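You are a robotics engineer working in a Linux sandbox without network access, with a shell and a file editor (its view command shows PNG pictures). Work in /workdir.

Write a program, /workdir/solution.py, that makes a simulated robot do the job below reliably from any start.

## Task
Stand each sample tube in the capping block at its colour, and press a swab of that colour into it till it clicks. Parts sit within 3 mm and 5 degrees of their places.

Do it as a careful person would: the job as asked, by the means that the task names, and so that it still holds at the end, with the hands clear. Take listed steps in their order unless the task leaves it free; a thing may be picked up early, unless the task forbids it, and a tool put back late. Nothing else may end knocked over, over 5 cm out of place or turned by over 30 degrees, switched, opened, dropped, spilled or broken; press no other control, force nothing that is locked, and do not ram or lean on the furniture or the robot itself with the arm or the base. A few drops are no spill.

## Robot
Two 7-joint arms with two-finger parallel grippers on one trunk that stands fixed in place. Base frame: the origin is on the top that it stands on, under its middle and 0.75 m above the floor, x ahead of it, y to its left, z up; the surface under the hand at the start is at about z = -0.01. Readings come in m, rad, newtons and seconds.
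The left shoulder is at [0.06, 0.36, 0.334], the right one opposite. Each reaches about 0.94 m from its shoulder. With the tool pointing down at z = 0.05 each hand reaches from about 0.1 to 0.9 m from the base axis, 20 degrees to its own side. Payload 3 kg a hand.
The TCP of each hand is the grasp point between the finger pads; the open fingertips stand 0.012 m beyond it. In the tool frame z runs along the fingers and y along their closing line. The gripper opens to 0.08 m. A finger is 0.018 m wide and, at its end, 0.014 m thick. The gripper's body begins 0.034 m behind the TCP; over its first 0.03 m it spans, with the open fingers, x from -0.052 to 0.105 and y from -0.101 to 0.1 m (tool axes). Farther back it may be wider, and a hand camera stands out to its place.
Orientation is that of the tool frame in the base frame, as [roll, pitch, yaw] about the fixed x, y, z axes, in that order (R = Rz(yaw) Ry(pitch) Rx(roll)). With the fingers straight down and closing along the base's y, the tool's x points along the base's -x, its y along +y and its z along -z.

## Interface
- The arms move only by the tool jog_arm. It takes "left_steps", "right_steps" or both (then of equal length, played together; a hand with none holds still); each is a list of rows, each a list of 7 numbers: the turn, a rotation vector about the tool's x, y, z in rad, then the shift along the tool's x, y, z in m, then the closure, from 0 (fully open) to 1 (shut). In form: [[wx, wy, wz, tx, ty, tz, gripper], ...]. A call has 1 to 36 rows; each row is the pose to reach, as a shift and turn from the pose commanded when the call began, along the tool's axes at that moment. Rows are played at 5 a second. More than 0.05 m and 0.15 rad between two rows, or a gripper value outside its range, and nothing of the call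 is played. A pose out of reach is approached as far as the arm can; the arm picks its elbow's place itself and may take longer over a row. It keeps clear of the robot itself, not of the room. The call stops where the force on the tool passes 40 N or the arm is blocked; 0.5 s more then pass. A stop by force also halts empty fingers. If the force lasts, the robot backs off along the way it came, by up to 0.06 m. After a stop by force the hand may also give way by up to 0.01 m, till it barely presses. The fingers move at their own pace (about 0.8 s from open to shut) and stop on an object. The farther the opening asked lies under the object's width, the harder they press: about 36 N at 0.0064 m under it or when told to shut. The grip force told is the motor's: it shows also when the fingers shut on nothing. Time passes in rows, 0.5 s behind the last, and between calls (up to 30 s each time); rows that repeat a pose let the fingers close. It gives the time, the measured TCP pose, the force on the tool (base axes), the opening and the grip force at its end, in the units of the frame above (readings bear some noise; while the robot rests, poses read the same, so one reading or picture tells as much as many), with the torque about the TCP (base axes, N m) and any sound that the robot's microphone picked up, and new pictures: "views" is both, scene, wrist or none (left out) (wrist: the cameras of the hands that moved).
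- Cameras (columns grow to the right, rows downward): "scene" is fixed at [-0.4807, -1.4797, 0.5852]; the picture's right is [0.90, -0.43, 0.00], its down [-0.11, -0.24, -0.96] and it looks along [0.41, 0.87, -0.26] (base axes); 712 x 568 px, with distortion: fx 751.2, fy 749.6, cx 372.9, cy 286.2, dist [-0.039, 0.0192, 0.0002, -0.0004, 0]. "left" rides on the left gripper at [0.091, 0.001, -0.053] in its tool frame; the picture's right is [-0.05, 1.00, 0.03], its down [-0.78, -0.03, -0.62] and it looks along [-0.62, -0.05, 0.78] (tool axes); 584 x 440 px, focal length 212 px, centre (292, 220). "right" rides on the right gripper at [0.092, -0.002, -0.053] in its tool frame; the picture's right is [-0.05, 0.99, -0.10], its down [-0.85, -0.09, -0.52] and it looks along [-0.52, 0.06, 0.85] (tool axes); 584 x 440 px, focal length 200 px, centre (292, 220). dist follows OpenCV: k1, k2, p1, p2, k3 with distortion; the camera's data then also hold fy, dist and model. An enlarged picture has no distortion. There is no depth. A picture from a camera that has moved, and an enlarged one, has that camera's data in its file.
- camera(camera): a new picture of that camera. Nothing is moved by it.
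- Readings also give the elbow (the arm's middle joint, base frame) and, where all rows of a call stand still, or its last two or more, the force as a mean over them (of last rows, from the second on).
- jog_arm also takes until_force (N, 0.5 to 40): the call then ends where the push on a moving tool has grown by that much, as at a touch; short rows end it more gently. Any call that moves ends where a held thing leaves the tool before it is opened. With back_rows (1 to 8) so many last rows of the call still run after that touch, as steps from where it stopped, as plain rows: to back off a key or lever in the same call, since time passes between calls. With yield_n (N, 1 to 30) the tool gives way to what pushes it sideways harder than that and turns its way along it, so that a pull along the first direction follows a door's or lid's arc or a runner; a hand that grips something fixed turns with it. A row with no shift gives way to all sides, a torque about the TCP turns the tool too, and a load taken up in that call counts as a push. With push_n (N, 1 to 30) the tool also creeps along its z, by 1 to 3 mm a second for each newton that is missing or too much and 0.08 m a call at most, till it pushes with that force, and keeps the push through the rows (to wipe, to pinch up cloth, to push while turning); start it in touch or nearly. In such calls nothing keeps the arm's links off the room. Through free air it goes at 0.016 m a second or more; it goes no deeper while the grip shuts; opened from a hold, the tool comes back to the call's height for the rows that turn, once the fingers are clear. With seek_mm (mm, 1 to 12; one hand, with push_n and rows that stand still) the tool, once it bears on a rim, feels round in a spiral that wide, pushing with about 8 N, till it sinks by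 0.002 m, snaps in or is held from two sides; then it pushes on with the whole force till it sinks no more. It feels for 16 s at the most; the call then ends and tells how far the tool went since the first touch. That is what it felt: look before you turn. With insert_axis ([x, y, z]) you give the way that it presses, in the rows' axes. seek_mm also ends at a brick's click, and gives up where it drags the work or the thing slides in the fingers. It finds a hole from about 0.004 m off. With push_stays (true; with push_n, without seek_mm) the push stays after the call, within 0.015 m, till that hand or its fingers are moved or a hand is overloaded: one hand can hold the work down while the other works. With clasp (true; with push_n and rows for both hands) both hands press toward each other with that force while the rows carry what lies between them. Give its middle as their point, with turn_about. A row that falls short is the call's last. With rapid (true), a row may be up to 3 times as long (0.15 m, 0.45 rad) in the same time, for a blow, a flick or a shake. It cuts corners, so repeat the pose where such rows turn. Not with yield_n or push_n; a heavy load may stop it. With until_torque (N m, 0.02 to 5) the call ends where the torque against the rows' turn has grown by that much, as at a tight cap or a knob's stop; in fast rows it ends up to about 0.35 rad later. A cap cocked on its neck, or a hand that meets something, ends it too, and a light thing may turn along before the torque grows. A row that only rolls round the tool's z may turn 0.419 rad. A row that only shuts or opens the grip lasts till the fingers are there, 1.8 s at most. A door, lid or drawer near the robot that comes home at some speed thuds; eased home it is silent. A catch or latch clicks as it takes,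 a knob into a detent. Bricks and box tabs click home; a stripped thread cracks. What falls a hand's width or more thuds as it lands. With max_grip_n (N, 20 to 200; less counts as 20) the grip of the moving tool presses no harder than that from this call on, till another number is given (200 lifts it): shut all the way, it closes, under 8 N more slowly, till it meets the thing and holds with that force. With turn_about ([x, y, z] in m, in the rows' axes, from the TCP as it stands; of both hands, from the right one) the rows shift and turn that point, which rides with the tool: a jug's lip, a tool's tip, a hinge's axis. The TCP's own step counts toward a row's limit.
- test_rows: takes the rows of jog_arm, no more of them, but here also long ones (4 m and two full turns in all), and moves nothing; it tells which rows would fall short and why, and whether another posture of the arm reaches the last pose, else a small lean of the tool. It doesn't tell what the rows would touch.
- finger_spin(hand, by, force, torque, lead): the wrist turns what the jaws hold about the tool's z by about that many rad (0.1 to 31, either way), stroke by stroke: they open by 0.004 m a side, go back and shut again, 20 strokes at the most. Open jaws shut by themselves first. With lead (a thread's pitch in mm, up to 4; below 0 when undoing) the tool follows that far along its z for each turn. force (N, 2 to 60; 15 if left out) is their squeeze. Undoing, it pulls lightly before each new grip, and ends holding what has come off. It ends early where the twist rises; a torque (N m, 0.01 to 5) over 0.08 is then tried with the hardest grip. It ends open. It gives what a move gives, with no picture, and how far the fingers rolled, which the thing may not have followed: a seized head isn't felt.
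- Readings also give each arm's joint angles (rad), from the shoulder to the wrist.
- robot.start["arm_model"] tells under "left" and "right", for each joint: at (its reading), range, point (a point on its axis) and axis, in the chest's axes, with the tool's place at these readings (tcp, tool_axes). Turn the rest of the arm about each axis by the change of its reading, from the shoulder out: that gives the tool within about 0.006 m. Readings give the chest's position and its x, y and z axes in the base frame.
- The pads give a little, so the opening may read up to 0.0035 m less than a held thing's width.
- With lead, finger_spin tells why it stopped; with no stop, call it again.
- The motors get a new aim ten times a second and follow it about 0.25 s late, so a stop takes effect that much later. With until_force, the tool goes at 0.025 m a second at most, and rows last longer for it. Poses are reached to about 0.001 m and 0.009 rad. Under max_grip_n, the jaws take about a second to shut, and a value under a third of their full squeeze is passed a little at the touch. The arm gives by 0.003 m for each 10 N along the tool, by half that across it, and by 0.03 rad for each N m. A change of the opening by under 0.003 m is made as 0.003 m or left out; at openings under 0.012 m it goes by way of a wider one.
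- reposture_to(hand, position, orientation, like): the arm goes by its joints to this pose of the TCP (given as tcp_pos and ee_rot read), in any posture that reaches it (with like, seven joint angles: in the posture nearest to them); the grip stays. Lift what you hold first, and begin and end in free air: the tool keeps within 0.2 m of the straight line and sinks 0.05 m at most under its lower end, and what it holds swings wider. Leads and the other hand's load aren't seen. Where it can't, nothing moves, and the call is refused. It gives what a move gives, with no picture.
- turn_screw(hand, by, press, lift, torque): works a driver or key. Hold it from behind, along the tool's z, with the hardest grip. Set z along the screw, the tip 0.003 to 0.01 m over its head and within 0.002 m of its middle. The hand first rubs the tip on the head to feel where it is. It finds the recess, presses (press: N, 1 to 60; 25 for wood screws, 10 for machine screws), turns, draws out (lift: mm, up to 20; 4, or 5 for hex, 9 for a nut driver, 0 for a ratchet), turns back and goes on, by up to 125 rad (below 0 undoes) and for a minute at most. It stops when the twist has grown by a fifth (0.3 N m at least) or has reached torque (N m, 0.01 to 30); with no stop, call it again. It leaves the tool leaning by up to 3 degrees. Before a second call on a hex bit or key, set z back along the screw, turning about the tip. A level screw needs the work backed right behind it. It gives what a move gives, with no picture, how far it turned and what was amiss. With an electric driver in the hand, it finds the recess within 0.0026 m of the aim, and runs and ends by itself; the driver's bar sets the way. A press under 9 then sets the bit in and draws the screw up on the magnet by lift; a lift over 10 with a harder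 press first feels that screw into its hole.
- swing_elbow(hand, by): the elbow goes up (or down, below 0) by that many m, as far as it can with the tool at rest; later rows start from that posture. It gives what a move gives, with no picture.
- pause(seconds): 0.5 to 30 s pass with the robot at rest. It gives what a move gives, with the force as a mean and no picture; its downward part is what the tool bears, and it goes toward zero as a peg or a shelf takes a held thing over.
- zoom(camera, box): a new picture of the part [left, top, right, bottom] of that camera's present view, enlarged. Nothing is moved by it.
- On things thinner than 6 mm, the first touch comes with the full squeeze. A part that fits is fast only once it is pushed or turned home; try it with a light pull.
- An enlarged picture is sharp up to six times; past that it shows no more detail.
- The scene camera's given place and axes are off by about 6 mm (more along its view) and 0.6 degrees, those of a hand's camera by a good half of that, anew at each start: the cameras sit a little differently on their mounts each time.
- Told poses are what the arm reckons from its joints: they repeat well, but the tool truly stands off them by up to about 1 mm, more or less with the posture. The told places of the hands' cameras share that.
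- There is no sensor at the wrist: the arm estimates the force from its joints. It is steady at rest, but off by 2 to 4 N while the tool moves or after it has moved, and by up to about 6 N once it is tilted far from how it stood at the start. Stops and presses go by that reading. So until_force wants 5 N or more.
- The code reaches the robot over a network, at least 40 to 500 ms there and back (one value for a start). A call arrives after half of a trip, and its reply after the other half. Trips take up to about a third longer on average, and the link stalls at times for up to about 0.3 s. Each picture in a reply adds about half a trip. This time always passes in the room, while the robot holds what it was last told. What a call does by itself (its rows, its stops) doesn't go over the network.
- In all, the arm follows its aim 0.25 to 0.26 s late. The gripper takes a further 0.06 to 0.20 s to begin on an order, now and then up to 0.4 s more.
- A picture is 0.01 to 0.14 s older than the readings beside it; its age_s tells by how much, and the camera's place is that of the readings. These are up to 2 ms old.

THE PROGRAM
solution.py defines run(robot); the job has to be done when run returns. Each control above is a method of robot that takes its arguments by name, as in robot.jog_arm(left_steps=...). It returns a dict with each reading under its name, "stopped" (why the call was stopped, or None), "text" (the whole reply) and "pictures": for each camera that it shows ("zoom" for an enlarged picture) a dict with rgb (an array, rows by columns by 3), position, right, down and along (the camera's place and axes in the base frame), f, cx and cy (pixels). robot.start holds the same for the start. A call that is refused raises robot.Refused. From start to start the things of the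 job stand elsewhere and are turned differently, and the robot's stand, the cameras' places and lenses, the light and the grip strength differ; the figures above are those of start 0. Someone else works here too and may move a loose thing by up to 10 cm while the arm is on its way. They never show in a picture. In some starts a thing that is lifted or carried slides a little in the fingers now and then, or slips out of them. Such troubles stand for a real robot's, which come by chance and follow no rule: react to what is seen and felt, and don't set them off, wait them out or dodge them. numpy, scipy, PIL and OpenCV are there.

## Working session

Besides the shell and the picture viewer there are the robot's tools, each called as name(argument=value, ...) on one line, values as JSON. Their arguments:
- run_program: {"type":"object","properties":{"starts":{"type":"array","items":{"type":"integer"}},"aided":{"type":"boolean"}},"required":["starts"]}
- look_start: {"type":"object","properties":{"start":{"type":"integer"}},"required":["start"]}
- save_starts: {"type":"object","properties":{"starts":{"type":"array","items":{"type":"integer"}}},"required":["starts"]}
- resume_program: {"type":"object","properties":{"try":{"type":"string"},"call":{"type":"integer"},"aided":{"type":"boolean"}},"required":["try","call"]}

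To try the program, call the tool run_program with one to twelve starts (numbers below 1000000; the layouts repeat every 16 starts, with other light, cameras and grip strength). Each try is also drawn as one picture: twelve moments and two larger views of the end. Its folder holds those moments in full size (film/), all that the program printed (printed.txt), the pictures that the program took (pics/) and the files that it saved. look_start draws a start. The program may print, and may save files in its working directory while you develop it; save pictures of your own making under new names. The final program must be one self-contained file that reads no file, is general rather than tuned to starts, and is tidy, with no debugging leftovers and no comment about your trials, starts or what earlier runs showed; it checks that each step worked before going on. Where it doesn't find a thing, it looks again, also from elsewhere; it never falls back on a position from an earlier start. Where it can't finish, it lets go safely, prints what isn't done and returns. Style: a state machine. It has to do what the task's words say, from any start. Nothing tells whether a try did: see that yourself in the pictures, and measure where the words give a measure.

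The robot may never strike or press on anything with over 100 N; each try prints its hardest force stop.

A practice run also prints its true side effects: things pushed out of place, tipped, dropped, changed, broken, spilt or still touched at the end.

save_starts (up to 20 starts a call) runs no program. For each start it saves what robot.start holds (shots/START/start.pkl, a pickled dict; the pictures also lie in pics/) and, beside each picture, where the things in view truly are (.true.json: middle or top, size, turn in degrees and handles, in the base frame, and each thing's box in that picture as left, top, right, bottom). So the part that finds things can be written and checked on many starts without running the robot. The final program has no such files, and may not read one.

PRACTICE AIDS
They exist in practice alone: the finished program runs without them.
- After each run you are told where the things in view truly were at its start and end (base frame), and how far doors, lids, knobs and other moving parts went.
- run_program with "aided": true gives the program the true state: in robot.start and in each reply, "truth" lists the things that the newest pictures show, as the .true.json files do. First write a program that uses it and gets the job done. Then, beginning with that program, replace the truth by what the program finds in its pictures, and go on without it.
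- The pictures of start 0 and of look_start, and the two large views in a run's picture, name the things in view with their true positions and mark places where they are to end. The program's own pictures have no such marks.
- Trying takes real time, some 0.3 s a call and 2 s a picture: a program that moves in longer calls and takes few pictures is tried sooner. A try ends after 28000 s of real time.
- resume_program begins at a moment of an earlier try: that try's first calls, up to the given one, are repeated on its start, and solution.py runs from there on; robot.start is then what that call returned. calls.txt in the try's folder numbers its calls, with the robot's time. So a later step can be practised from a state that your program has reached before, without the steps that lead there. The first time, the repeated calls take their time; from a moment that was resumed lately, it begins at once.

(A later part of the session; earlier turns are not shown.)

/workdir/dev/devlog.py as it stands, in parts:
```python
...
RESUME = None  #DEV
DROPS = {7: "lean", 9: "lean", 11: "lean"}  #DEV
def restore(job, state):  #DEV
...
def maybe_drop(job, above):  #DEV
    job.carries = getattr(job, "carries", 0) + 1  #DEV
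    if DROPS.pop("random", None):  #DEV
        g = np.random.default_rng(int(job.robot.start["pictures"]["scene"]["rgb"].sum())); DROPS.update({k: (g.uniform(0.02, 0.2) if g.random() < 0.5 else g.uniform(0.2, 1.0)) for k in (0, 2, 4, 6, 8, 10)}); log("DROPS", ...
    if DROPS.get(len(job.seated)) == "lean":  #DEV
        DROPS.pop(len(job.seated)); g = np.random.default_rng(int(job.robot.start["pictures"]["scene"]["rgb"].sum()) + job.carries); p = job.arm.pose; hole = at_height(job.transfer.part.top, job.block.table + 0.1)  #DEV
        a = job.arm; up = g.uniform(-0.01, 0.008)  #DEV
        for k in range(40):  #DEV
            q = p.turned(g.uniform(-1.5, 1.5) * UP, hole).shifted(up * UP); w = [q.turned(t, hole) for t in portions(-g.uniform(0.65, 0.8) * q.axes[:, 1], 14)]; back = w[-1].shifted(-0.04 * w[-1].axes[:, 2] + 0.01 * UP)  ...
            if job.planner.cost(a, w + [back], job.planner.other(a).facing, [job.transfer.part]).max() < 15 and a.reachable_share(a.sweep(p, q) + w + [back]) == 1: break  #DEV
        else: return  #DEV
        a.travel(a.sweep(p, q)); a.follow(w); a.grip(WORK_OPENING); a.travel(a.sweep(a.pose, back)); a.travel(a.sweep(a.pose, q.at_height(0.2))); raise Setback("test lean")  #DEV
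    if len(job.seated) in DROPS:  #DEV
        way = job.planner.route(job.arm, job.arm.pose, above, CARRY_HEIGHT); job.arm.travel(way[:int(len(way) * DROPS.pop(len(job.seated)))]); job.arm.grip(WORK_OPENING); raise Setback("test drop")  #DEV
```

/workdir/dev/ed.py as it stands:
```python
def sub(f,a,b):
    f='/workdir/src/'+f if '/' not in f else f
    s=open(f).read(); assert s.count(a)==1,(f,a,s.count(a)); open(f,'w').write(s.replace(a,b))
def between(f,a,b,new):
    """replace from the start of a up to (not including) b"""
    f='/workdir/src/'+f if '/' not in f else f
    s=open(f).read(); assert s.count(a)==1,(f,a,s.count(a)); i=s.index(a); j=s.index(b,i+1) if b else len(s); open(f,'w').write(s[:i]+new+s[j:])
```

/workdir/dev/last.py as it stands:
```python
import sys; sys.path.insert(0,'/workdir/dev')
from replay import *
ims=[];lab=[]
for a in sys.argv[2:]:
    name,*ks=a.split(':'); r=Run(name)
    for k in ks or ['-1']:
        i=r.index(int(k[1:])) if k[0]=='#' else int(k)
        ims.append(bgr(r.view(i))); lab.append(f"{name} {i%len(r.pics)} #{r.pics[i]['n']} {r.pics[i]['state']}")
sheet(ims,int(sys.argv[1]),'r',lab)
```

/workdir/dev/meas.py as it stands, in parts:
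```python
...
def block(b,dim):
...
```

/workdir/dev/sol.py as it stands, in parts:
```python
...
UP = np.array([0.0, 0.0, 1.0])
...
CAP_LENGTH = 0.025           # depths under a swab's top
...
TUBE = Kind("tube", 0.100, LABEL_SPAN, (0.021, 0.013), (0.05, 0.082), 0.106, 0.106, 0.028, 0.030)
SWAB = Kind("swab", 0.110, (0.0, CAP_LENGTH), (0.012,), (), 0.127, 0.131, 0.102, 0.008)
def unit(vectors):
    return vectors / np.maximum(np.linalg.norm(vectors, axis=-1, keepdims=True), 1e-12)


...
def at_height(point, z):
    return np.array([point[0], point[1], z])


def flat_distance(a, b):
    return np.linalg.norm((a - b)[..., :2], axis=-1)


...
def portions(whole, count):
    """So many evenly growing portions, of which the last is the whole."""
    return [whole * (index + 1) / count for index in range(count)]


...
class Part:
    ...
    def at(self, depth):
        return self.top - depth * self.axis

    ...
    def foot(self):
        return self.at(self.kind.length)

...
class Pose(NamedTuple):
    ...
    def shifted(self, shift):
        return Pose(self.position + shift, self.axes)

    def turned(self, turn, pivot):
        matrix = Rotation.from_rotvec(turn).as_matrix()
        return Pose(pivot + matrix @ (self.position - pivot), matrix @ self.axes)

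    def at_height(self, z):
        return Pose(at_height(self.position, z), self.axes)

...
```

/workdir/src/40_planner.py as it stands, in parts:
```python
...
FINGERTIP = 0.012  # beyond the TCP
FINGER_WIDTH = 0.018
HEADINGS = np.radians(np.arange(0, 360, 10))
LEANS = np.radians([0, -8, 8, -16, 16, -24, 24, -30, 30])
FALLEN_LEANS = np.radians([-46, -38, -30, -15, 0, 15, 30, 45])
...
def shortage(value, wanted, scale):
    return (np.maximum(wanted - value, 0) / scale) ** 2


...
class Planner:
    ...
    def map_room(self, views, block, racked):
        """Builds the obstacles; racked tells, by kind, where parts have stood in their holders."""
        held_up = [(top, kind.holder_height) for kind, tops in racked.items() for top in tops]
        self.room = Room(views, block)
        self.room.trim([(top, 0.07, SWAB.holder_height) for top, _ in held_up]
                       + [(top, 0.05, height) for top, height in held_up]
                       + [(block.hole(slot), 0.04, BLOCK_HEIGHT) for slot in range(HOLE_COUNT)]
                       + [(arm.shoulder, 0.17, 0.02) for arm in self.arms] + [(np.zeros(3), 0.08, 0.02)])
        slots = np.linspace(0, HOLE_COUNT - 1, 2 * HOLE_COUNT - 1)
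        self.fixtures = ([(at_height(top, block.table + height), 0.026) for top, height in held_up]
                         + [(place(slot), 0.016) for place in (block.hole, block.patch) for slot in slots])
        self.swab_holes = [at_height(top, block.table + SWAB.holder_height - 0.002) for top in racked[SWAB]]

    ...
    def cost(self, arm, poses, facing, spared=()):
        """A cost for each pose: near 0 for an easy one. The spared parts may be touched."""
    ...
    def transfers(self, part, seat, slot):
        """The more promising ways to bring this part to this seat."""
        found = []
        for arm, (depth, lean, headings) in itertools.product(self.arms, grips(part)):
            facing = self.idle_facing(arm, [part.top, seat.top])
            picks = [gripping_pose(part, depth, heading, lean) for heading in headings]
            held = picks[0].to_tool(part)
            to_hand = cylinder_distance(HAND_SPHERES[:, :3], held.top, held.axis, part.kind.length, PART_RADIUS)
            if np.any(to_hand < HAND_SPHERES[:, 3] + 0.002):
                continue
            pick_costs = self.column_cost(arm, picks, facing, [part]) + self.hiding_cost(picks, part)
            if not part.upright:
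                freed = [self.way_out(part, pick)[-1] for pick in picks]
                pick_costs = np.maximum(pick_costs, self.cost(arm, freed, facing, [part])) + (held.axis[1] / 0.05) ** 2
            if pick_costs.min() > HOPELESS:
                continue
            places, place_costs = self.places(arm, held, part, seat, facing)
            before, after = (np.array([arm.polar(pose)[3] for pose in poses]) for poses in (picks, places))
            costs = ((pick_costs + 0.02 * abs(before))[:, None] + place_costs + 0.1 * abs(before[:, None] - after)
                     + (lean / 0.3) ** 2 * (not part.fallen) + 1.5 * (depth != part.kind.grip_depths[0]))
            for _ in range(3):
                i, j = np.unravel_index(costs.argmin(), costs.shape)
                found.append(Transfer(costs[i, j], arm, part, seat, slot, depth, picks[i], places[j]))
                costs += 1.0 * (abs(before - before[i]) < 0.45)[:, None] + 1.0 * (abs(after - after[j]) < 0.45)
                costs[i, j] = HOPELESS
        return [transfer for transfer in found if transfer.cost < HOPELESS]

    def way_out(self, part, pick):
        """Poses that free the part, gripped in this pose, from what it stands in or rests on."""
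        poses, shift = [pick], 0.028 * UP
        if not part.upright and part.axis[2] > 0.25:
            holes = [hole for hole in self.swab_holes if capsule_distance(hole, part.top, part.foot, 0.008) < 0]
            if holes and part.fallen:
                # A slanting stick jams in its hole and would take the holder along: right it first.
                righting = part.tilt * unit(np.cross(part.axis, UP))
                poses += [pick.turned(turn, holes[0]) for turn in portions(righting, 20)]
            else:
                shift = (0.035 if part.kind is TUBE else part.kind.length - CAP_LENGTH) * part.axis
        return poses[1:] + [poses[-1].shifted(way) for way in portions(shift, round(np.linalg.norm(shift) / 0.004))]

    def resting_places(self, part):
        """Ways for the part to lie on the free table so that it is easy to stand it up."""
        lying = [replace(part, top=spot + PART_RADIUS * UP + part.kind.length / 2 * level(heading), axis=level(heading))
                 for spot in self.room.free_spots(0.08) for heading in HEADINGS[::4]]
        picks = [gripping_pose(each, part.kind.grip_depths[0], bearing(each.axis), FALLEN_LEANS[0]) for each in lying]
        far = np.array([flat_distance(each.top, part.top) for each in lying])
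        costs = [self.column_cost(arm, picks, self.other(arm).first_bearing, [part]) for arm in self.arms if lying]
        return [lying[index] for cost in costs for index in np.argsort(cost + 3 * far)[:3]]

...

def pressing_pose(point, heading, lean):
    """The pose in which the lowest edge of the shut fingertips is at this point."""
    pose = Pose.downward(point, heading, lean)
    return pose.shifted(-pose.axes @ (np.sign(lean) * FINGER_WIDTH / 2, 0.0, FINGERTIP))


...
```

```bash
cd /workdir && f(){ awk -v a=$2 -v b=$3 '$1=="#"{n=$2} n>=a&&n<=b{print}' runs/031_start$1/log.txt | sed 's/ q \[[^]]*\]//' | grep -v "^cand\|^  stray\|^  peak\|zoom" | cut -c1-190; }; f 117 292 334; echo; f 117 395 417; python3 dev/last.py 4 031_start123:#579 031_start123:#664 031_start115:#333 031_start117:#349
```

```text
  # 292 jog_arm right 470.3 [0.3156, 0.2353, 0.1161] F [0.4, 1.8, 1.6] w 0.0299 0.1 {} []
  # 293 jog_arm right 471.3 [0.3157, 0.2346, 0.1537] F [-0.5, 0.7, 0.2] w 0.0299 0.2 {} []
STATE CHECK 69.0
  upright 0.78
check [0.0014 0.0006 0.0006] [-0.      0.0002  1.    ] ERR [0.7 0.2 1. ] tilt 0.0/0
STATE CHOOSE 69.2
option right blue swab 1 0.8 [ 0.409   1.0338  0.1123  1.7587 -0.1396] [ 0.6844  1.1469  0.1165  2.3438 -0.1394]
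STATE APPROACH 72.4
  # 296 jog_arm right 478.4 [0.2903, 0.0617, 0.1996] F [0.3, 3.3, -0.1] w 0.0299 0.1 {} []
  # 297 jog_arm right 480.8 [0.2689, -0.0077, 0.1499] F [-0.6, 1.8, 2.3] w 0.0299 0.0 {} []
  upright 0.98
approach blue swab [-0.0003  0.0002  0.0006] ERR [-0.  -0.4  0.8] tilt 0.0/0
STATE GRASP 72.6
  # 299 jog_arm right 483.3 [0.2692, -0.0085, 0.1124] F [-2.0, 2.9, 1.8] w 0.0299 0.1 {'until_force': 7.0} []
  # 300 jog_arm right 484.5 [0.2692, -0.0085, 0.1125] F [-2.0, 2.8, 1.8] w 0.0179 33.3 {} []
STATE CARRY 72.6
  # 301 jog_arm right 486.7 [0.2694, -0.0084, 0.141] F [-0.7, 0.2, -0.1] w 0.0179 32.9 {} []
  # 302 jog_arm right 490.5 [0.342, 0.263, 0.2653] F [-0.8, -0.8, 1.4] w 0.0179 33.1 {} []
STATE THREAD_SWAB 72.6
  fit True 1.0 [-0.0832 -0.0068  0.2832]
  fit True 1.0 [-0.0832 -0.0068  0.2832]
  held share 1.0
  stick 1.0 8 113
held [  1.0753  -0.0068 -10.1718] [ 0.1319  0.0001 -0.9913] change [-0.1563 -0.0068  0.0202] 0.61 ERR [ 0.2 -0.9  0.5] tilt 0.6/0
  # 304 jog_arm right 491.6 [0.3422, 0.2638, 0.2654] F [-2.4, 0.0, 0.7] w 0.0179 32.5 {} []
  # 305 jog_arm right 497.6 [0.3428, 0.2636, 0.1322] F [0.1, 0.1, 2.1] w 0.0179 32.8 {'until_force': 7.0} []
  fit True 1.0 [-0.0831 -0.0525  0.2421]
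  fit True 1.0 [-0.0831 -0.0525  0.2421]
  held share 1.0
held [ 0.9923 -0.0593 -9.9297] [ 0.1321  0.0001 -0.9912] change [-0.0831 -0.0525  0.2421] 0.01 ERR [ 0.5 -0.1  1.2] tilt 0.4/1
  upright 0.74
tube [ 0.0002 -0.0007  0.    ] [-0.0029 -0.0002  1.    ] ERR [-0.4 -0.5  0.5] tilt 0.2/0
STATE PRESS_SWAB 73.0
  # 307 jog_arm right 501.0 [0.3432, 0.2638, 0.1178] F [-1.2, 2.8, 8.0] w 0.0179 32.8 {'until_force': 10.0} []
plug 1.4 False
  # 308 jog_arm right 501.8 [0.3434, 0.2646, 0.1178] F [-1.5, 1.6, 10.6] w 0.0179 32.7 {} []
  # 309 jog_arm right 502.7 [0.3434, 0.2647, 0.1178] F [-2.3, -1.1, 13.5] w 0.0177 33.5 {} []
  # 310 jog_arm right 503.5 [0.343, 0.2645, 0.1177] F [-2.4, -0.2, 15.0] w 0.0177 33.0 {} []
  # 311 jog_arm right 504.3 [0.3435, 0.2648, 0.1177] F [-2.6, -1.1, 19.0] w 0.0177 33.2 {} []
  # 312 jog_arm right 505.1 [0.3432, 0.2647, 0.1176] F [-1.7, 0.1, 20.1] w 0.0177 33.5 {} []
  # 313 jog_arm right 505.9 [0.3429, 0.2646, 0.1167] F [-1.4, -0.5, 24.6] w 0.0177 33.1 {} [('heard', 'snap')]
  # 314 jog_arm right 506.7 [0.343, 0.2645, 0.1167] F [-2.5, -0.8, 25.9] w 0.0177 32.9 {} []
  # 315 jog_arm right 507.5 [0.3427, 0.2649, 0.1167] F [0.6, -0.6, 10.1] w 0.0177 32.9 {} []
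pressed 0.3 True
STATE RELEASE 73.1
  # 316 jog_arm right 509.1 [0.3425, 0.2648, 0.1165] F [-1.8, 1.8, 1.0] w 0.0298 0.0 {} []
  # 317 jog_arm right 510.1 [0.3422, 0.2638, 0.1523] F [-1.3, 0.7, 0.7] w 0.0298 0.0 {} []
STATE CHECK 73.1
  upright 1.0
check [ 0.0002 -0.0005  0.0005] [-0.     -0.0005  1.    ] ERR [-0.2 -0.7  0.9] tilt 0.0/0
STATE CHOOSE 73.2
option right blue swab 4 6.01 [0.4115 1.1033 0.1213 0.6827 0.5236] [ 0.5787  1.2148  0.1188  0.0069 -0.4547]
STATE APPROACH 73.9
  # 320 jog_arm right 515.2 [0.2711, 0.0647, 0.2002] F [-0.4, 2.3, 2.8] w 0.0298 0.0 {} []
  # 321 jog_arm right 517.5 [0.2455, 0.0084, 0.1801] F [-0.6, 1.3, 2.6] w 0.0298 0.1 {} []
  # 322 jog_arm right 519.1 [0.2452, 0.0077, 0.1585] F [-0.8, 1.2, 2.2] w 0.0298 0.1 {'until_force': 7.0} []
  upright 0.72
approach blue swab [-0.0007 -0.0001  0.0003] ERR [1.8 0.4 2.1] tilt 57.8/57
STATE GRASP 74.2
  # 324 jog_arm right 520.3 [0.2453, 0.0072, 0.1586] F [0.0, 0.8, 2.8] w 0.0298 0.1 {} []
  # 325 jog_arm right 522.5 [0.2457, 0.008, 0.1211] F [0.8, 0.7, 2.7] w 0.0298 0.1 {'until_force': 7.0} []
  # 326 jog_arm right 523.7 [0.2457, 0.0079, 0.1211] F [0.8, 0.7, 2.8] w 0.0172 32.7 {} []
STATE CARRY 74.2
  # 327 jog_arm right 529.7 [0.2411, 0.043, 0.1602] F [-1.0, 1.2, -2.3] w 0.017 32.8 {} []
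  # 329 jog_arm right 533.4 [0.2019, 0.0064, 0.1604] F [-0.8, 0.7, 0.7] w 0.017 32.5 {} []
  # 330 jog_arm right 536.8 [0.2522, -0.001, 0.1757] F [-1.8, 0.8, 2.0] w 0.017 32.9 {} []
  # 331 jog_arm right 538.0 [0.2521, -0.001, 0.1757] F [-1.8, 0.8, 2.1] w 0.0299 0.2 {} []
  # 332 jog_arm right 539.0 [0.2609, -0.0043, 0.2244] F [0.2, 0.9, 0.0] w 0.0299 0.0 {} []
  # 333 jog_arm right 541.4 [0.2021, 0.0072, 0.2] F [-1.1, 0.8, -0.1] w 0.0299 0.0 {} []
SETBACK CARRY test lean
STATE RECOVER 74.3
STATE SURVEY 74.3

  # 395 jog_arm right 623.8 [0.288, 0.2072, 0.1169] F [-2.9, -1.8, 21.4] w 0.0177 33.6 {} []
  # 396 jog_arm right 624.6 [0.2879, 0.2069, 0.1169] F [-1.5, 0.1, 8.9] w 0.0177 32.5 {} []
pressed 0.8 True
STATE RELEASE 94.7
  # 397 jog_arm right 625.4 [0.2869, 0.2061, 0.117] F [0.1, 1.9, 8.3] w 0.0177 32.3 {} []
  # 398 jog_arm right 626.2 [0.2864, 0.2057, 0.117] F [1.0, 2.7, 9.3] w 0.0177 33.3 {} []
  # 399 jog_arm right 628.0 [0.286, 0.2057, 0.1168] F [0.3, 2.6, 1.7] w 0.0296 0.1 {} []
  # 400 jog_arm right 629.0 [0.2856, 0.204, 0.1522] F [0.4, 1.6, -0.2] w 0.0296 0.0 {} []
STATE CHECK 94.7
  upright 1.0
check [0.0004 0.0005 0.0005] [-0.      0.0007  1.    ] ERR [ 1.3 -0.1  0.9] tilt 0.0/0
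STATE CHOOSE 94.8
option left blue swab 4 2.53 [ 0.4177 -1.2263  0.1216 -0.4193 -0.8029] [ 0.2734 -0.7194  0.1174 -1.8986  0.3653]
  # 403 jog_arm right 637.1 [0.2971, -0.1757, 0.7508] F [-2.4, 1.7, 0.1] w 0.0296 0.0 {} []
STATE APPROACH 95.6
  # 405 jog_arm left 643.8 [0.2007, -0.0325, 0.1792] F [-2.1, 1.4, 2.2] w 0.0299 0.1 {} []
  # 406 swing_elbow left 645.0 [0.2006, -0.0326, 0.1799] F [-2.7, 2.0, 1.6] w 0.0299 0.0 {'hand': 'left', 'by': 0.1} [('left hand out of reach, approached as far as the arm can', 'row 1')]
  drift 0.041
  # 407 jog_arm left 646.8 [0.2011, -0.0325, 0.1588] F [-1.7, 1.1, 1.8] w 0.0299 0.1 {'until_force': 7.0} []
  upright 1.0
approach blue swab [0.0029 0.0002 0.0008] ERR [ 0.5 -0.3  1.9] tilt 67.1/67
STATE GRASP 95.8
  # 409 jog_arm left 647.9 [0.2026, -0.0329, 0.1588] F [-2.8, 2.6, 0.9] w 0.0299 0.0 {} []
  # 410 jog_arm left 648.8 [0.2038, -0.0329, 0.159] F [-2.7, 2.0, -0.1] w 0.0299 0.2 {} []
  # 411 jog_arm left 651.0 [0.2033, -0.0332, 0.1223] F [-2.0, 1.4, 1.4] w 0.0299 0.0 {'until_force': 7.0} []
  # 412 jog_arm left 652.4 [0.2033, -0.0332, 0.1224] F [-2.0, 1.6, 1.6] w 0.0168 33.0 {} []
STATE CARRY 95.8
  # 413 jog_arm left 657.2 [0.201, -0.1118, 0.155] F [-2.0, 1.2, -0.7] w 0.0168 33.2 {} []
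  # 414 jog_arm left 661.2 [0.2736, 0.1187, 0.2648] F [-0.6, -1.1, 0.4] w 0.017 32.7 {} []
  # 415 jog_arm left 663.0 [0.2667, 0.1792, 0.2649] F [-1.6, 0.0, 0.1] w 0.017 32.9 {} []
  # 416 swing_elbow left 664.0 [0.2668, 0.1792, 0.2648] F [0.0, -0.4, 1.7] w 0.017 33.0 {'hand': 'left', 'by': 0.1} [('left hand out of reach, approached as far as the arm can', 'row 1')]
  drift 0.066
STATE THREAD_SWAB 95.9
  fit True 0.17 [-0.8889  0.8144 -2.2511]
  fit True 0.65 [-2.2318  0.3756 -5.7618]
  held share 0.65
  stick 1.0 9 53
held [-6.6492  0.3773 -2.5253] [ 0.2161 -0.0001 -0.9764] change [3.0531 0.3773 3.1011] 33.56 ERR [ 0.3 -0.2 -2.4] tilt 33.4/34
SETBACK THREAD_SWAB the blue swab has turned in the fingers
STATE RECOVER 96.1
STATE CARRY 96.6
```

View /workdir/pics/r.png

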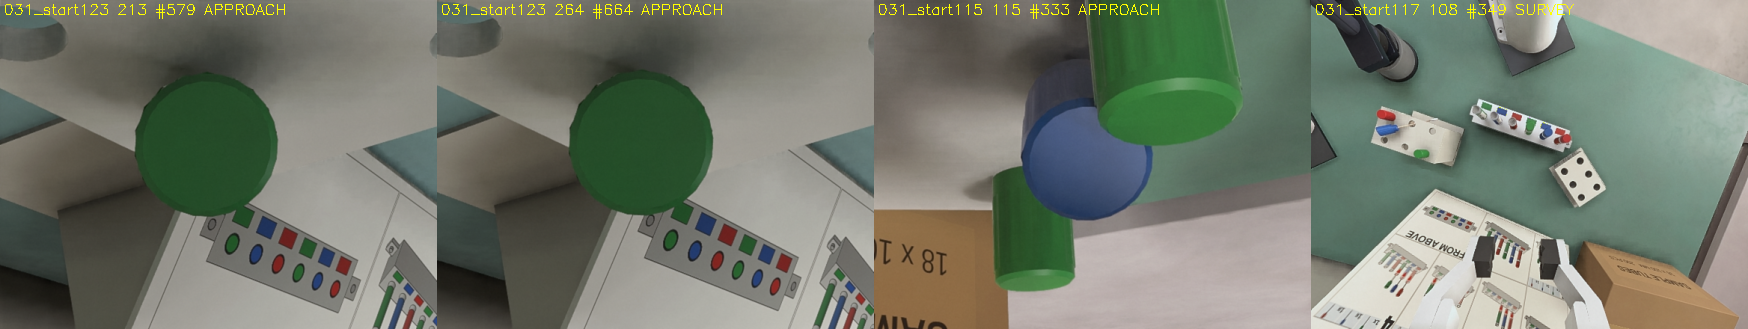

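```bash
cd /workdir && python3 - <<'E'
import sys; sys.path.insert(0,'dev')
from ed import *
between('40_planner.py','    def way_out(self, part, pick):','    def resting_places','''    def hole_round(self, part):
        """The middle of the holder's hole in which this part hangs aslant, or None."""
        plate = self.room.block.table + SWAB.holder_height - 0.002
        if not (part.kind is SWAB and part.fallen and part.foot[2] + 0.005 < plate < part.top[2] - 0.012):
            return None
        crossing = part.at((part.top[2] - plate) / part.axis[2])
        return at_height(next((top for top in self.swab_holes if flat_distance(top, crossing) < 0.012), crossing), plate)

    def way_out(self, part, pick):
        """Poses that free the part, gripped in this pose, from what it stands in or rests on."""
        poses, shift, hole = [pick], 0.028 * UP, self.hole_round(part)
        if hole is not None:
            # A slanting stick jams in its hole and would take the holder along, so it is righted first.
            poses += [pick.turned(turn, hole) for turn in portions(part.tilt * unit(np.cross(part.axis, UP)), 20)]
        elif not part.upright and part.axis[2] > 0.25:
            shift = (0.035 if part.kind is TUBE else part.kind.length - CAP_LENGTH) * part.axis
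        return poses[1:] + [poses[-1].shifted(way) for way in portions(shift, round(np.linalg.norm(shift) / 0.004))]

''')
sub('40_planner.py','''        return at_height(next((top for top in self.swab_holes if flat_distance(top, crossing) < 0.012), crossing), plate)
''','''        known = (at_height(hole, plate) for hole in self.swab_holes if flat_distance(hole, crossing) < 0.012)
        return next(known, crossing)
''')
sub('40_planner.py','''[at_height(top, block.table + SWAB.holder_height - 0.002) for top in racked[SWAB]]''','''racked[SWAB]''')
sub('40_planner.py','''                pick_costs = np.maximum(pick_costs, self.cost(arm, freed, facing, [part])) + (held.axis[1] / 0.05) ** 2
''','''                pick_costs = (np.maximum(pick_costs, self.cost(arm, freed, facing, [part]))
                              + (held.axis[1] / 0.05) ** 2 + end_on_cost(picks[0], part))
''')
sub('40_planner.py','''def pressing_pose(''','''def end_on_cost(pick, part):
    """A cost for a pose from above which the camera would see the part end on."""
    eye = pick.position + pick.axes @ CAMERA_PLACE + 0.04 * UP
    return shortage(np.linalg.norm(np.cross(eye - part.top, part.axis)), 0.045, 0.012)


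def pressing_pose(''')
sub('40_planner.py','''FINGER_WIDTH = 0.018
''','''FINGER_WIDTH = 0.018
CAMERA_PLACE = np.array([0.091, 0.0, -0.053])  # roughly, in the tool frame
''')
sub('/workdir/dev/devlog.py','''    if DROPS.get(len(job.seated)) == "lean":  #DEV
''','''    if DROPS.get(len(job.seated)) == "lean":  #DEV
        if not job.transfer.part.upright or job.retries: return  #DEV
''')
sub('/workdir/dev/devlog.py','up = g.uniform(-0.01, 0.008)','up = g.uniform(0.002, 0.014)')
sub('/workdir/dev/devlog.py','DROPS = {7: "lean", 9: "lean", 11: "lean"}','DROPS = {6: "lean", 8: "lean", 10: "lean", 11: "lean"}')
E
./build.sh dev
```

```text
2001 solution.py
```

run_program(starts=[112,114,116,118,121,122], aided=true)

```text
start 112: the program ran to its end; ended at 1554 s after 991 calls; force stops 0; side effects: none; picture: runs/032_start112/film.png
truly, at the start (base frame, m): red sample tube middle [0.335, -0.315, 0.046], turned 54.0 degrees; blue sample tube middle [0.333, -0.271, 0.046], turned 4.0 degrees; green sample tube middle [0.283, -0.317, 0.046], turned -173.0 degrees; red sample tube middle [0.281, -0.273, 0.046], turned 66.0 degrees; blue sample tube middle [0.336, -0.359, 0.046], turned -13.0 degrees; green sample tube middle [0.284, -0.361, 0.046], turned -88.0 degrees; red capped swab middle [0.125, 0.171, 0.062], turned -128.0 degrees; blue capped swab middle [0.192, 0.155, 0.062], turned -128.0 degrees; green capped swab middle [0.105, 0.21, 0.062], turned 116.0 degrees; red capped swab middle [0.171, 0.195, 0.062], turned -152.0 degrees; blue capped swab middle [0.145, 0.132, 0.062], turned 82.0 degrees; green capped swab middle [0.151, 0.234, 0.062], turned 57.0 degrees; leaflet middle [0.622, -0.048, 0.123], turned -90.0 degrees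; white tube holder middle [0.309, -0.316, 0.004], turned -88.0 degrees; taped carton of sample tubes middle [0.616, 0.389, 0.07], turned -92.0 degrees
truly, at the end (base frame, m): red sample tube middle [0.23, -0.115, 0.046], turned 53.0 degrees; blue sample tube middle [0.229, -0.035, 0.046], turned 5.0 degrees; green sample tube middle [0.229, -0.075, 0.046], turned 176.0 degrees; red sample tube middle [0.228, 0.004, 0.046], turned 76.0 degrees; blue sample tube middle [0.229, -0.156, 0.046], turned -15.0 degrees; green sample tube middle [0.231, -0.196, 0.046], turned -89.0 degrees; red capped swab middle [0.23, -0.115, 0.066], turned -171.0 degrees; blue capped swab middle [0.229, -0.035, 0.066], turned -160.0 degrees; green capped swab middle [0.102, 0.212, 0.088], turned 98.0 degrees; red capped swab middle [0.228, 0.004, 0.066], turned -161.0 degrees; blue capped swab middle [0.229, -0.156, 0.066], turned 72.0 degrees; green capped swab middle [0.229, -0.075, 0.066], turned -83.0 degrees
CARRY: test lean
CARRY: stopped in row 7 (right hand): the held thing left the tool; the commanded pose is now the measured one
CARRY: test lean
GRASP: the fingers did not get down round the red swab
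CARRY: stopped in row 13 (right hand): the held thing left the tool; the commanded pose is now the measured one
Not done: green swab in hole 6

start 114: the program ran to its end; ended at 834 s after 469 calls; force stops 0; side effects: none; picture: runs/032_start114/film.png
truly, at the start (base frame, m): red sample tube middle [0.435, 0.464, 0.046], turned 80.0 degrees; blue sample tube middle [0.397, 0.5, 0.046], turned 175.0 degrees; green sample tube middle [0.374, 0.4, 0.046], turned 171.0 degrees; red sample tube middle [0.404, 0.432, 0.046], turned -74.0 degrees; blue sample tube middle [0.366, 0.468, 0.046], turned 0.0 degrees; green sample tube middle [0.336, 0.436, 0.046], turned -31.0 degrees; red capped swab middle [0.181, 0.066, 0.062], turned 156.0 degrees; blue capped swab middle [0.146, -0.03, 0.062], turned 53.0 degrees; green capped swab middle [0.113, 0.01, 0.062], turned 48.0 degrees; red capped swab middle [0.18, -0.002, 0.062], turned 43.0 degrees; blue capped swab middle [0.147, 0.038, 0.062], turned -141.0 degrees; green capped swab middle [0.214, 0.026, 0.062], turned 84.0 degrees; leaflet middle [0.557, 0.076, 0.123], turned -135.0 degrees; white tube holder middle [0.385, 0.45, 0.004], turned -133.0 degrees; taped carton of sample tubes middle [0.923, 0.258, 0.07], turned -139.0 degrees
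truly, at the end (base frame, m): red sample tube middle [0.378, 0.276, 0.046], turned 51.0 degrees; blue sample tube middle [0.35, 0.249, 0.046], turned 125.0 degrees; green sample tube middle [0.319, 0.222, 0.046], turned 173.0 degrees; red sample tube middle [0.29, 0.194, 0.046], turned -61.0 degrees; blue sample tube middle [0.262, 0.166, 0.046], turned -115.0 degrees; green sample tube middle [0.233, 0.138, 0.046], turned -112.0 degrees; red capped swab middle [0.378, 0.276, 0.067], turned 168.0 degrees; blue capped swab middle [0.262, 0.166, 0.067], turned 43.0 degrees; green capped swab middle [0.233, 0.138, 0.067], turned -111.0 degrees; red capped swab middle [0.29, 0.194, 0.067], turned 10.0 degrees; blue capped swab middle [0.35, 0.249, 0.067], turned -22.0 degrees; green capped swab middle [0.319, 0.222, 0.067], turned -165.0 degrees
CARRY: the left hand fell short
CARRY: test lean
CARRY: test lean
Done: all tubes stand at their colours, and all swabs have clicked.

start 116: the program ran to its end; ended at 1348 s after 720 calls; force stops 0; side effects: none; picture: runs/032_start116/film.png
truly, at the start (base frame, m): red sample tube middle [0.175, -0.254, 0.048], turned -177.0 degrees; blue sample tube middle [0.225, -0.266, 0.048], turned -86.0 degrees; green sample tube middle [0.185, -0.212, 0.048], turned 139.0 degrees; red sample tube middle [0.194, -0.169, 0.048], turned -14.0 degrees; blue sample tube middle [0.235, -0.223, 0.048], turned -13.0 degrees; green sample tube middle [0.245, -0.18, 0.048], turned -121.0 degrees; red capped swab middle [0.295, 0.205, 0.064], turned 145.0 degrees; blue capped swab middle [0.27, 0.241, 0.064], turned 27.0 degrees; green capped swab middle [0.363, 0.198, 0.064], turned 89.0 degrees; red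 capped swab middle [0.338, 0.234, 0.064], turned -72.0 degrees; blue capped swab middle [0.313, 0.271, 0.064], turned 73.0 degrees; green capped swab middle [0.32, 0.169, 0.064], turned -49.0 degrees; leaflet middle [0.541, -0.091, 0.125], turned -96.0 degrees; taped carton of sample tubes middle [0.599, 0.477, 0.072], turned -91.0 degrees; white swab holder middle [0.316, 0.22, 0.043], turned 125.0 degrees
truly, at the end (base frame, m): red sample tube middle [0.172, 0.034, 0.048], turned -167.0 degrees; blue sample tube middle [0.167, -0.006, 0.048], turned -85.0 degrees; green sample tube middle [0.178, 0.074, 0.048], turned 150.0 degrees; red sample tube middle [0.187, 0.153, 0.048], turned 29.0 degrees; blue sample tube middle [0.182, 0.114, 0.048], turned -3.0 degrees; green sample tube middle [0.163, -0.046, 0.048], turned -120.0 degrees; red capped swab middle [0.154, 0.143, 0.044], turned 117.0 degrees; blue capped swab middle [0.182, 0.114, 0.068], turned 47.0 degrees; green capped swab middle [0.163, -0.046, 0.068], turned 142.0 degrees; red capped swab middle [0.187, 0.153, 0.068], turned 21.0 degrees; blue capped swab middle [0.367, 0.382, 0.09], turned 76.0 degrees; green capped swab middle [0.178, 0.074, 0.068], turned -41.0 degrees
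CARRY: test lean
CARRY: stopped in row 13 (right hand): the held thing left the tool; the commanded pose is now the measured one
CARRY: test lean
PRESS_CAP: the red swab did not click
Not done: red swab in hole 4, blue swab in hole 5

start 118: the program ran to its end; ended at 1471 s after 808 calls; force stops 0; side effects: none; picture: runs/032_start118/film.png
truly, at the start (base frame, m): red sample tube middle [0.319, -0.22, 0.055], turned 11.0 degrees; blue sample tube middle [0.268, -0.228, 0.055], turned -11.0 degrees; green sample tube middle [0.326, -0.264, 0.055], turned 61.0 degrees; red sample tube middle [0.275, -0.272, 0.055], turned -69.0 degrees; blue sample tube middle [0.333, -0.307, 0.055], turned -164.0 degrees; green sample tube middle [0.281, -0.315, 0.055], turned -137.0 degrees; red capped swab middle [0.144, 0.241, 0.071], turned 36.0 degrees; blue capped swab middle [0.223, 0.176, 0.071], turned -139.0 degrees; green capped swab middle [0.174, 0.158, 0.071], turned -104.0 degrees; red capped swab middle [0.208, 0.217, 0.071], turned 21.0 degrees; blue capped swab middle [0.193, 0.259, 0.071], turned -19.0 degrees; green capped swab middle [0.159, 0.2, 0.071], turned 54.0 degrees; leaflet middle [0.567, -0.067, 0.132], turned -81.0 degrees; taped carton of sample tubes middle [0.55, 0.441, 0.079], turned -94.0 degrees; white tube holder middle [0.3, -0.268, 0.013], turned -81.0 degrees
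truly, at the end (base frame, m): red sample tube middle [0.192, 0.057, 0.055], turned 9.0 degrees; blue sample tube middle [0.192, 0.017, 0.055], turned -13.0 degrees; green sample tube middle [0.195, -0.024, 0.055], turned 61.0 degrees; red sample tube middle [0.195, -0.064, 0.055], turned -69.0 degrees; blue sample tube middle [0.197, -0.103, 0.055], turned -175.0 degrees; green sample tube middle [0.199, -0.142, 0.055], turned -133.0 degrees; red capped swab middle [0.192, 0.057, 0.075], turned 28.0 degrees; blue capped swab middle [0.197, -0.103, 0.075], turned -51.0 degrees; green capped swab middle [0.195, -0.024, 0.075], turned 142.0 degrees; red capped swab middle [0.196, -0.063, 0.075], turned 104.0 degrees; blue capped swab middle [0.192, 0.017, 0.075], turned -26.0 degrees; green capped swab middle [0.199, -0.142, 0.075], turned 32.0 degrees
CARRY: test lean
CARRY: test lean
APPROACH: the red swab is not where it was
CARRY: test lean
PRESS_SWAB: the plug of the green swab did not enter the tube
PRESS_SWAB: the plug of the green swab did not enter the tube
PRESS_SWAB: the green swab is not to be seen in the fingers
THREAD_SWAB: the green swab has turned in the fingers
Done: all tubes stand at their colours, and all swabs have clicked.

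start 121: the program ran to its end; ended at 911 s after 537 calls; force stops 0; side effects: none; picture: runs/032_start121/film.png
truly, at the start (base frame, m): blue sample tube middle [0.204, -0.003, 0.048], turned 49.0 degrees; red sample tube middle [0.175, -0.065, 0.048], turned -67.0 degrees; blue sample tube middle [0.133, -0.077, 0.048], turned 43.0 degrees; red capped swab middle [0.401, 0.134, 0.064], turned 4.0 degrees; blue capped swab middle [0.431, 0.217, 0.064], turned -113.0 degrees; green capped swab middle [0.45, 0.116, 0.064], turned -37.0 degrees; red capped swab middle [0.465, 0.158, 0.064], turned -33.0 degrees; blue capped swab middle [0.416, 0.176, 0.064], turned 20.0 degrees; green capped swab middle [0.48, 0.199, 0.064], turned 157.0 degrees; leaflet middle [0.573, 0.001, 0.125], turned -140.0 degrees; white swab holder middle [0.44, 0.167, 0.043], turned -110.0 degrees
truly, at the end (base frame, m): red sample tube middle [0.326, 0.264, 0.048], turned -127.0 degrees; blue sample tube middle [0.299, 0.237, 0.048], turned 50.0 degrees; green sample tube middle [0.185, 0.124, 0.048], turned 109.0 degrees; red sample tube middle [0.242, 0.18, 0.048], turned -67.0 degrees; blue sample tube middle [0.213, 0.153, 0.048], turned 13.0 degrees; green sample tube middle [0.27, 0.208, 0.048], turned 73.0 degrees; red capped swab middle [0.326, 0.264, 0.068], turned -71.0 degrees; blue capped swab middle [0.213, 0.153, 0.068], turned -70.0 degrees; green capped swab middle [0.27, 0.208, 0.068], turned -53.0 degrees; red capped swab middle [0.465, 0.16, 0.091], turned -66.0 degrees; blue capped swab middle [0.299, 0.237, 0.068], turned 50.0 degrees; green capped swab middle [0.185, 0.124, 0.068], turned 33.0 degrees
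CARRY: test lean
CARRY: test lean
CARRY: test lean
Not done: red swab in hole 4

start 122: the program ran to its end; ended at 1001 s after 611 calls; force stops 0; side effects: none; picture: runs/032_start122/film.png
truly, at the start (base frame, m): red sample tube middle [0.471, 0.351, 0.048], turned 122.0 degrees; blue sample tube middle [0.473, 0.419, 0.048], turned -86.0 degrees; green sample tube middle [0.505, 0.378, 0.048], turned -142.0 degrees; red sample tube middle [0.438, 0.392, 0.048], turned 179.0 degrees; blue sample tube middle [0.436, 0.324, 0.048], turned 50.0 degrees; green sample tube middle [0.404, 0.364, 0.048], turned 46.0 degrees; red capped swab middle [0.252, 0.005, 0.064], turned 71.0 degrees; blue capped swab middle [0.292, -0.028, 0.064], turned -31.0 degrees; green capped swab middle [0.31, 0.072, 0.064], turned 47.0 degrees; red capped swab middle [0.32, 0.005, 0.064], turned -94.0 degrees; blue capped swab middle [0.281, 0.039, 0.064], turned -140.0 degrees; green capped swab middle [0.349, 0.038, 0.064], turned -28.0 degrees; leaflet middle [0.58, 0.042, 0.124], turned -131.0 degrees; white tube holder middle [0.455, 0.371, 0.006], turned -141.0 degrees; white swab holder middle [0.301, 0.022, 0.043], turned -131.0 degrees; taped carton of sample tubes middle [0.863, 0.325, 0.072], turned -132.0 degrees
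truly, at the end (base frame, m): red sample tube middle [0.281, 0.212, 0.048], turned 133.0 degrees; blue sample tube middle [0.253, 0.183, 0.048], turned -137.0 degrees; green sample tube middle [0.225, 0.153, 0.048], turned 170.0 degrees; red sample tube middle [0.363, 0.299, 0.048], turned 137.0 degrees; blue sample tube middle [0.335, 0.271, 0.048], turned 61.0 degrees; green sample tube middle [0.308, 0.241, 0.048], turned 46.0 degrees; red capped swab middle [0.281, 0.212, 0.068], turned 36.0 degrees; blue capped swab middle [0.253, 0.183, 0.068], turned -179.0 degrees; green capped swab middle [0.308, 0.241, 0.068], turned 60.0 degrees; red capped swab middle [0.363, 0.299, 0.068], turned -93.0 degrees; blue capped swab middle [0.335, 0.271, 0.068], turned -129.0 degrees; green capped swab middle [0.225, 0.153, 0.068], turned -109.0 degrees
CARRY: test lean
CARRY: test lean
CARRY: test lean
CARRY: stopped in row 1 (right hand): the arm was blocked (forearm on something outside); the commanded pose is now the measured one
CARRY: stopped in row 3 (right hand): the arm was blocked; the commanded pose is now the measured one
Done: all tubes stand at their colours, and all swabs have clicked.
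```

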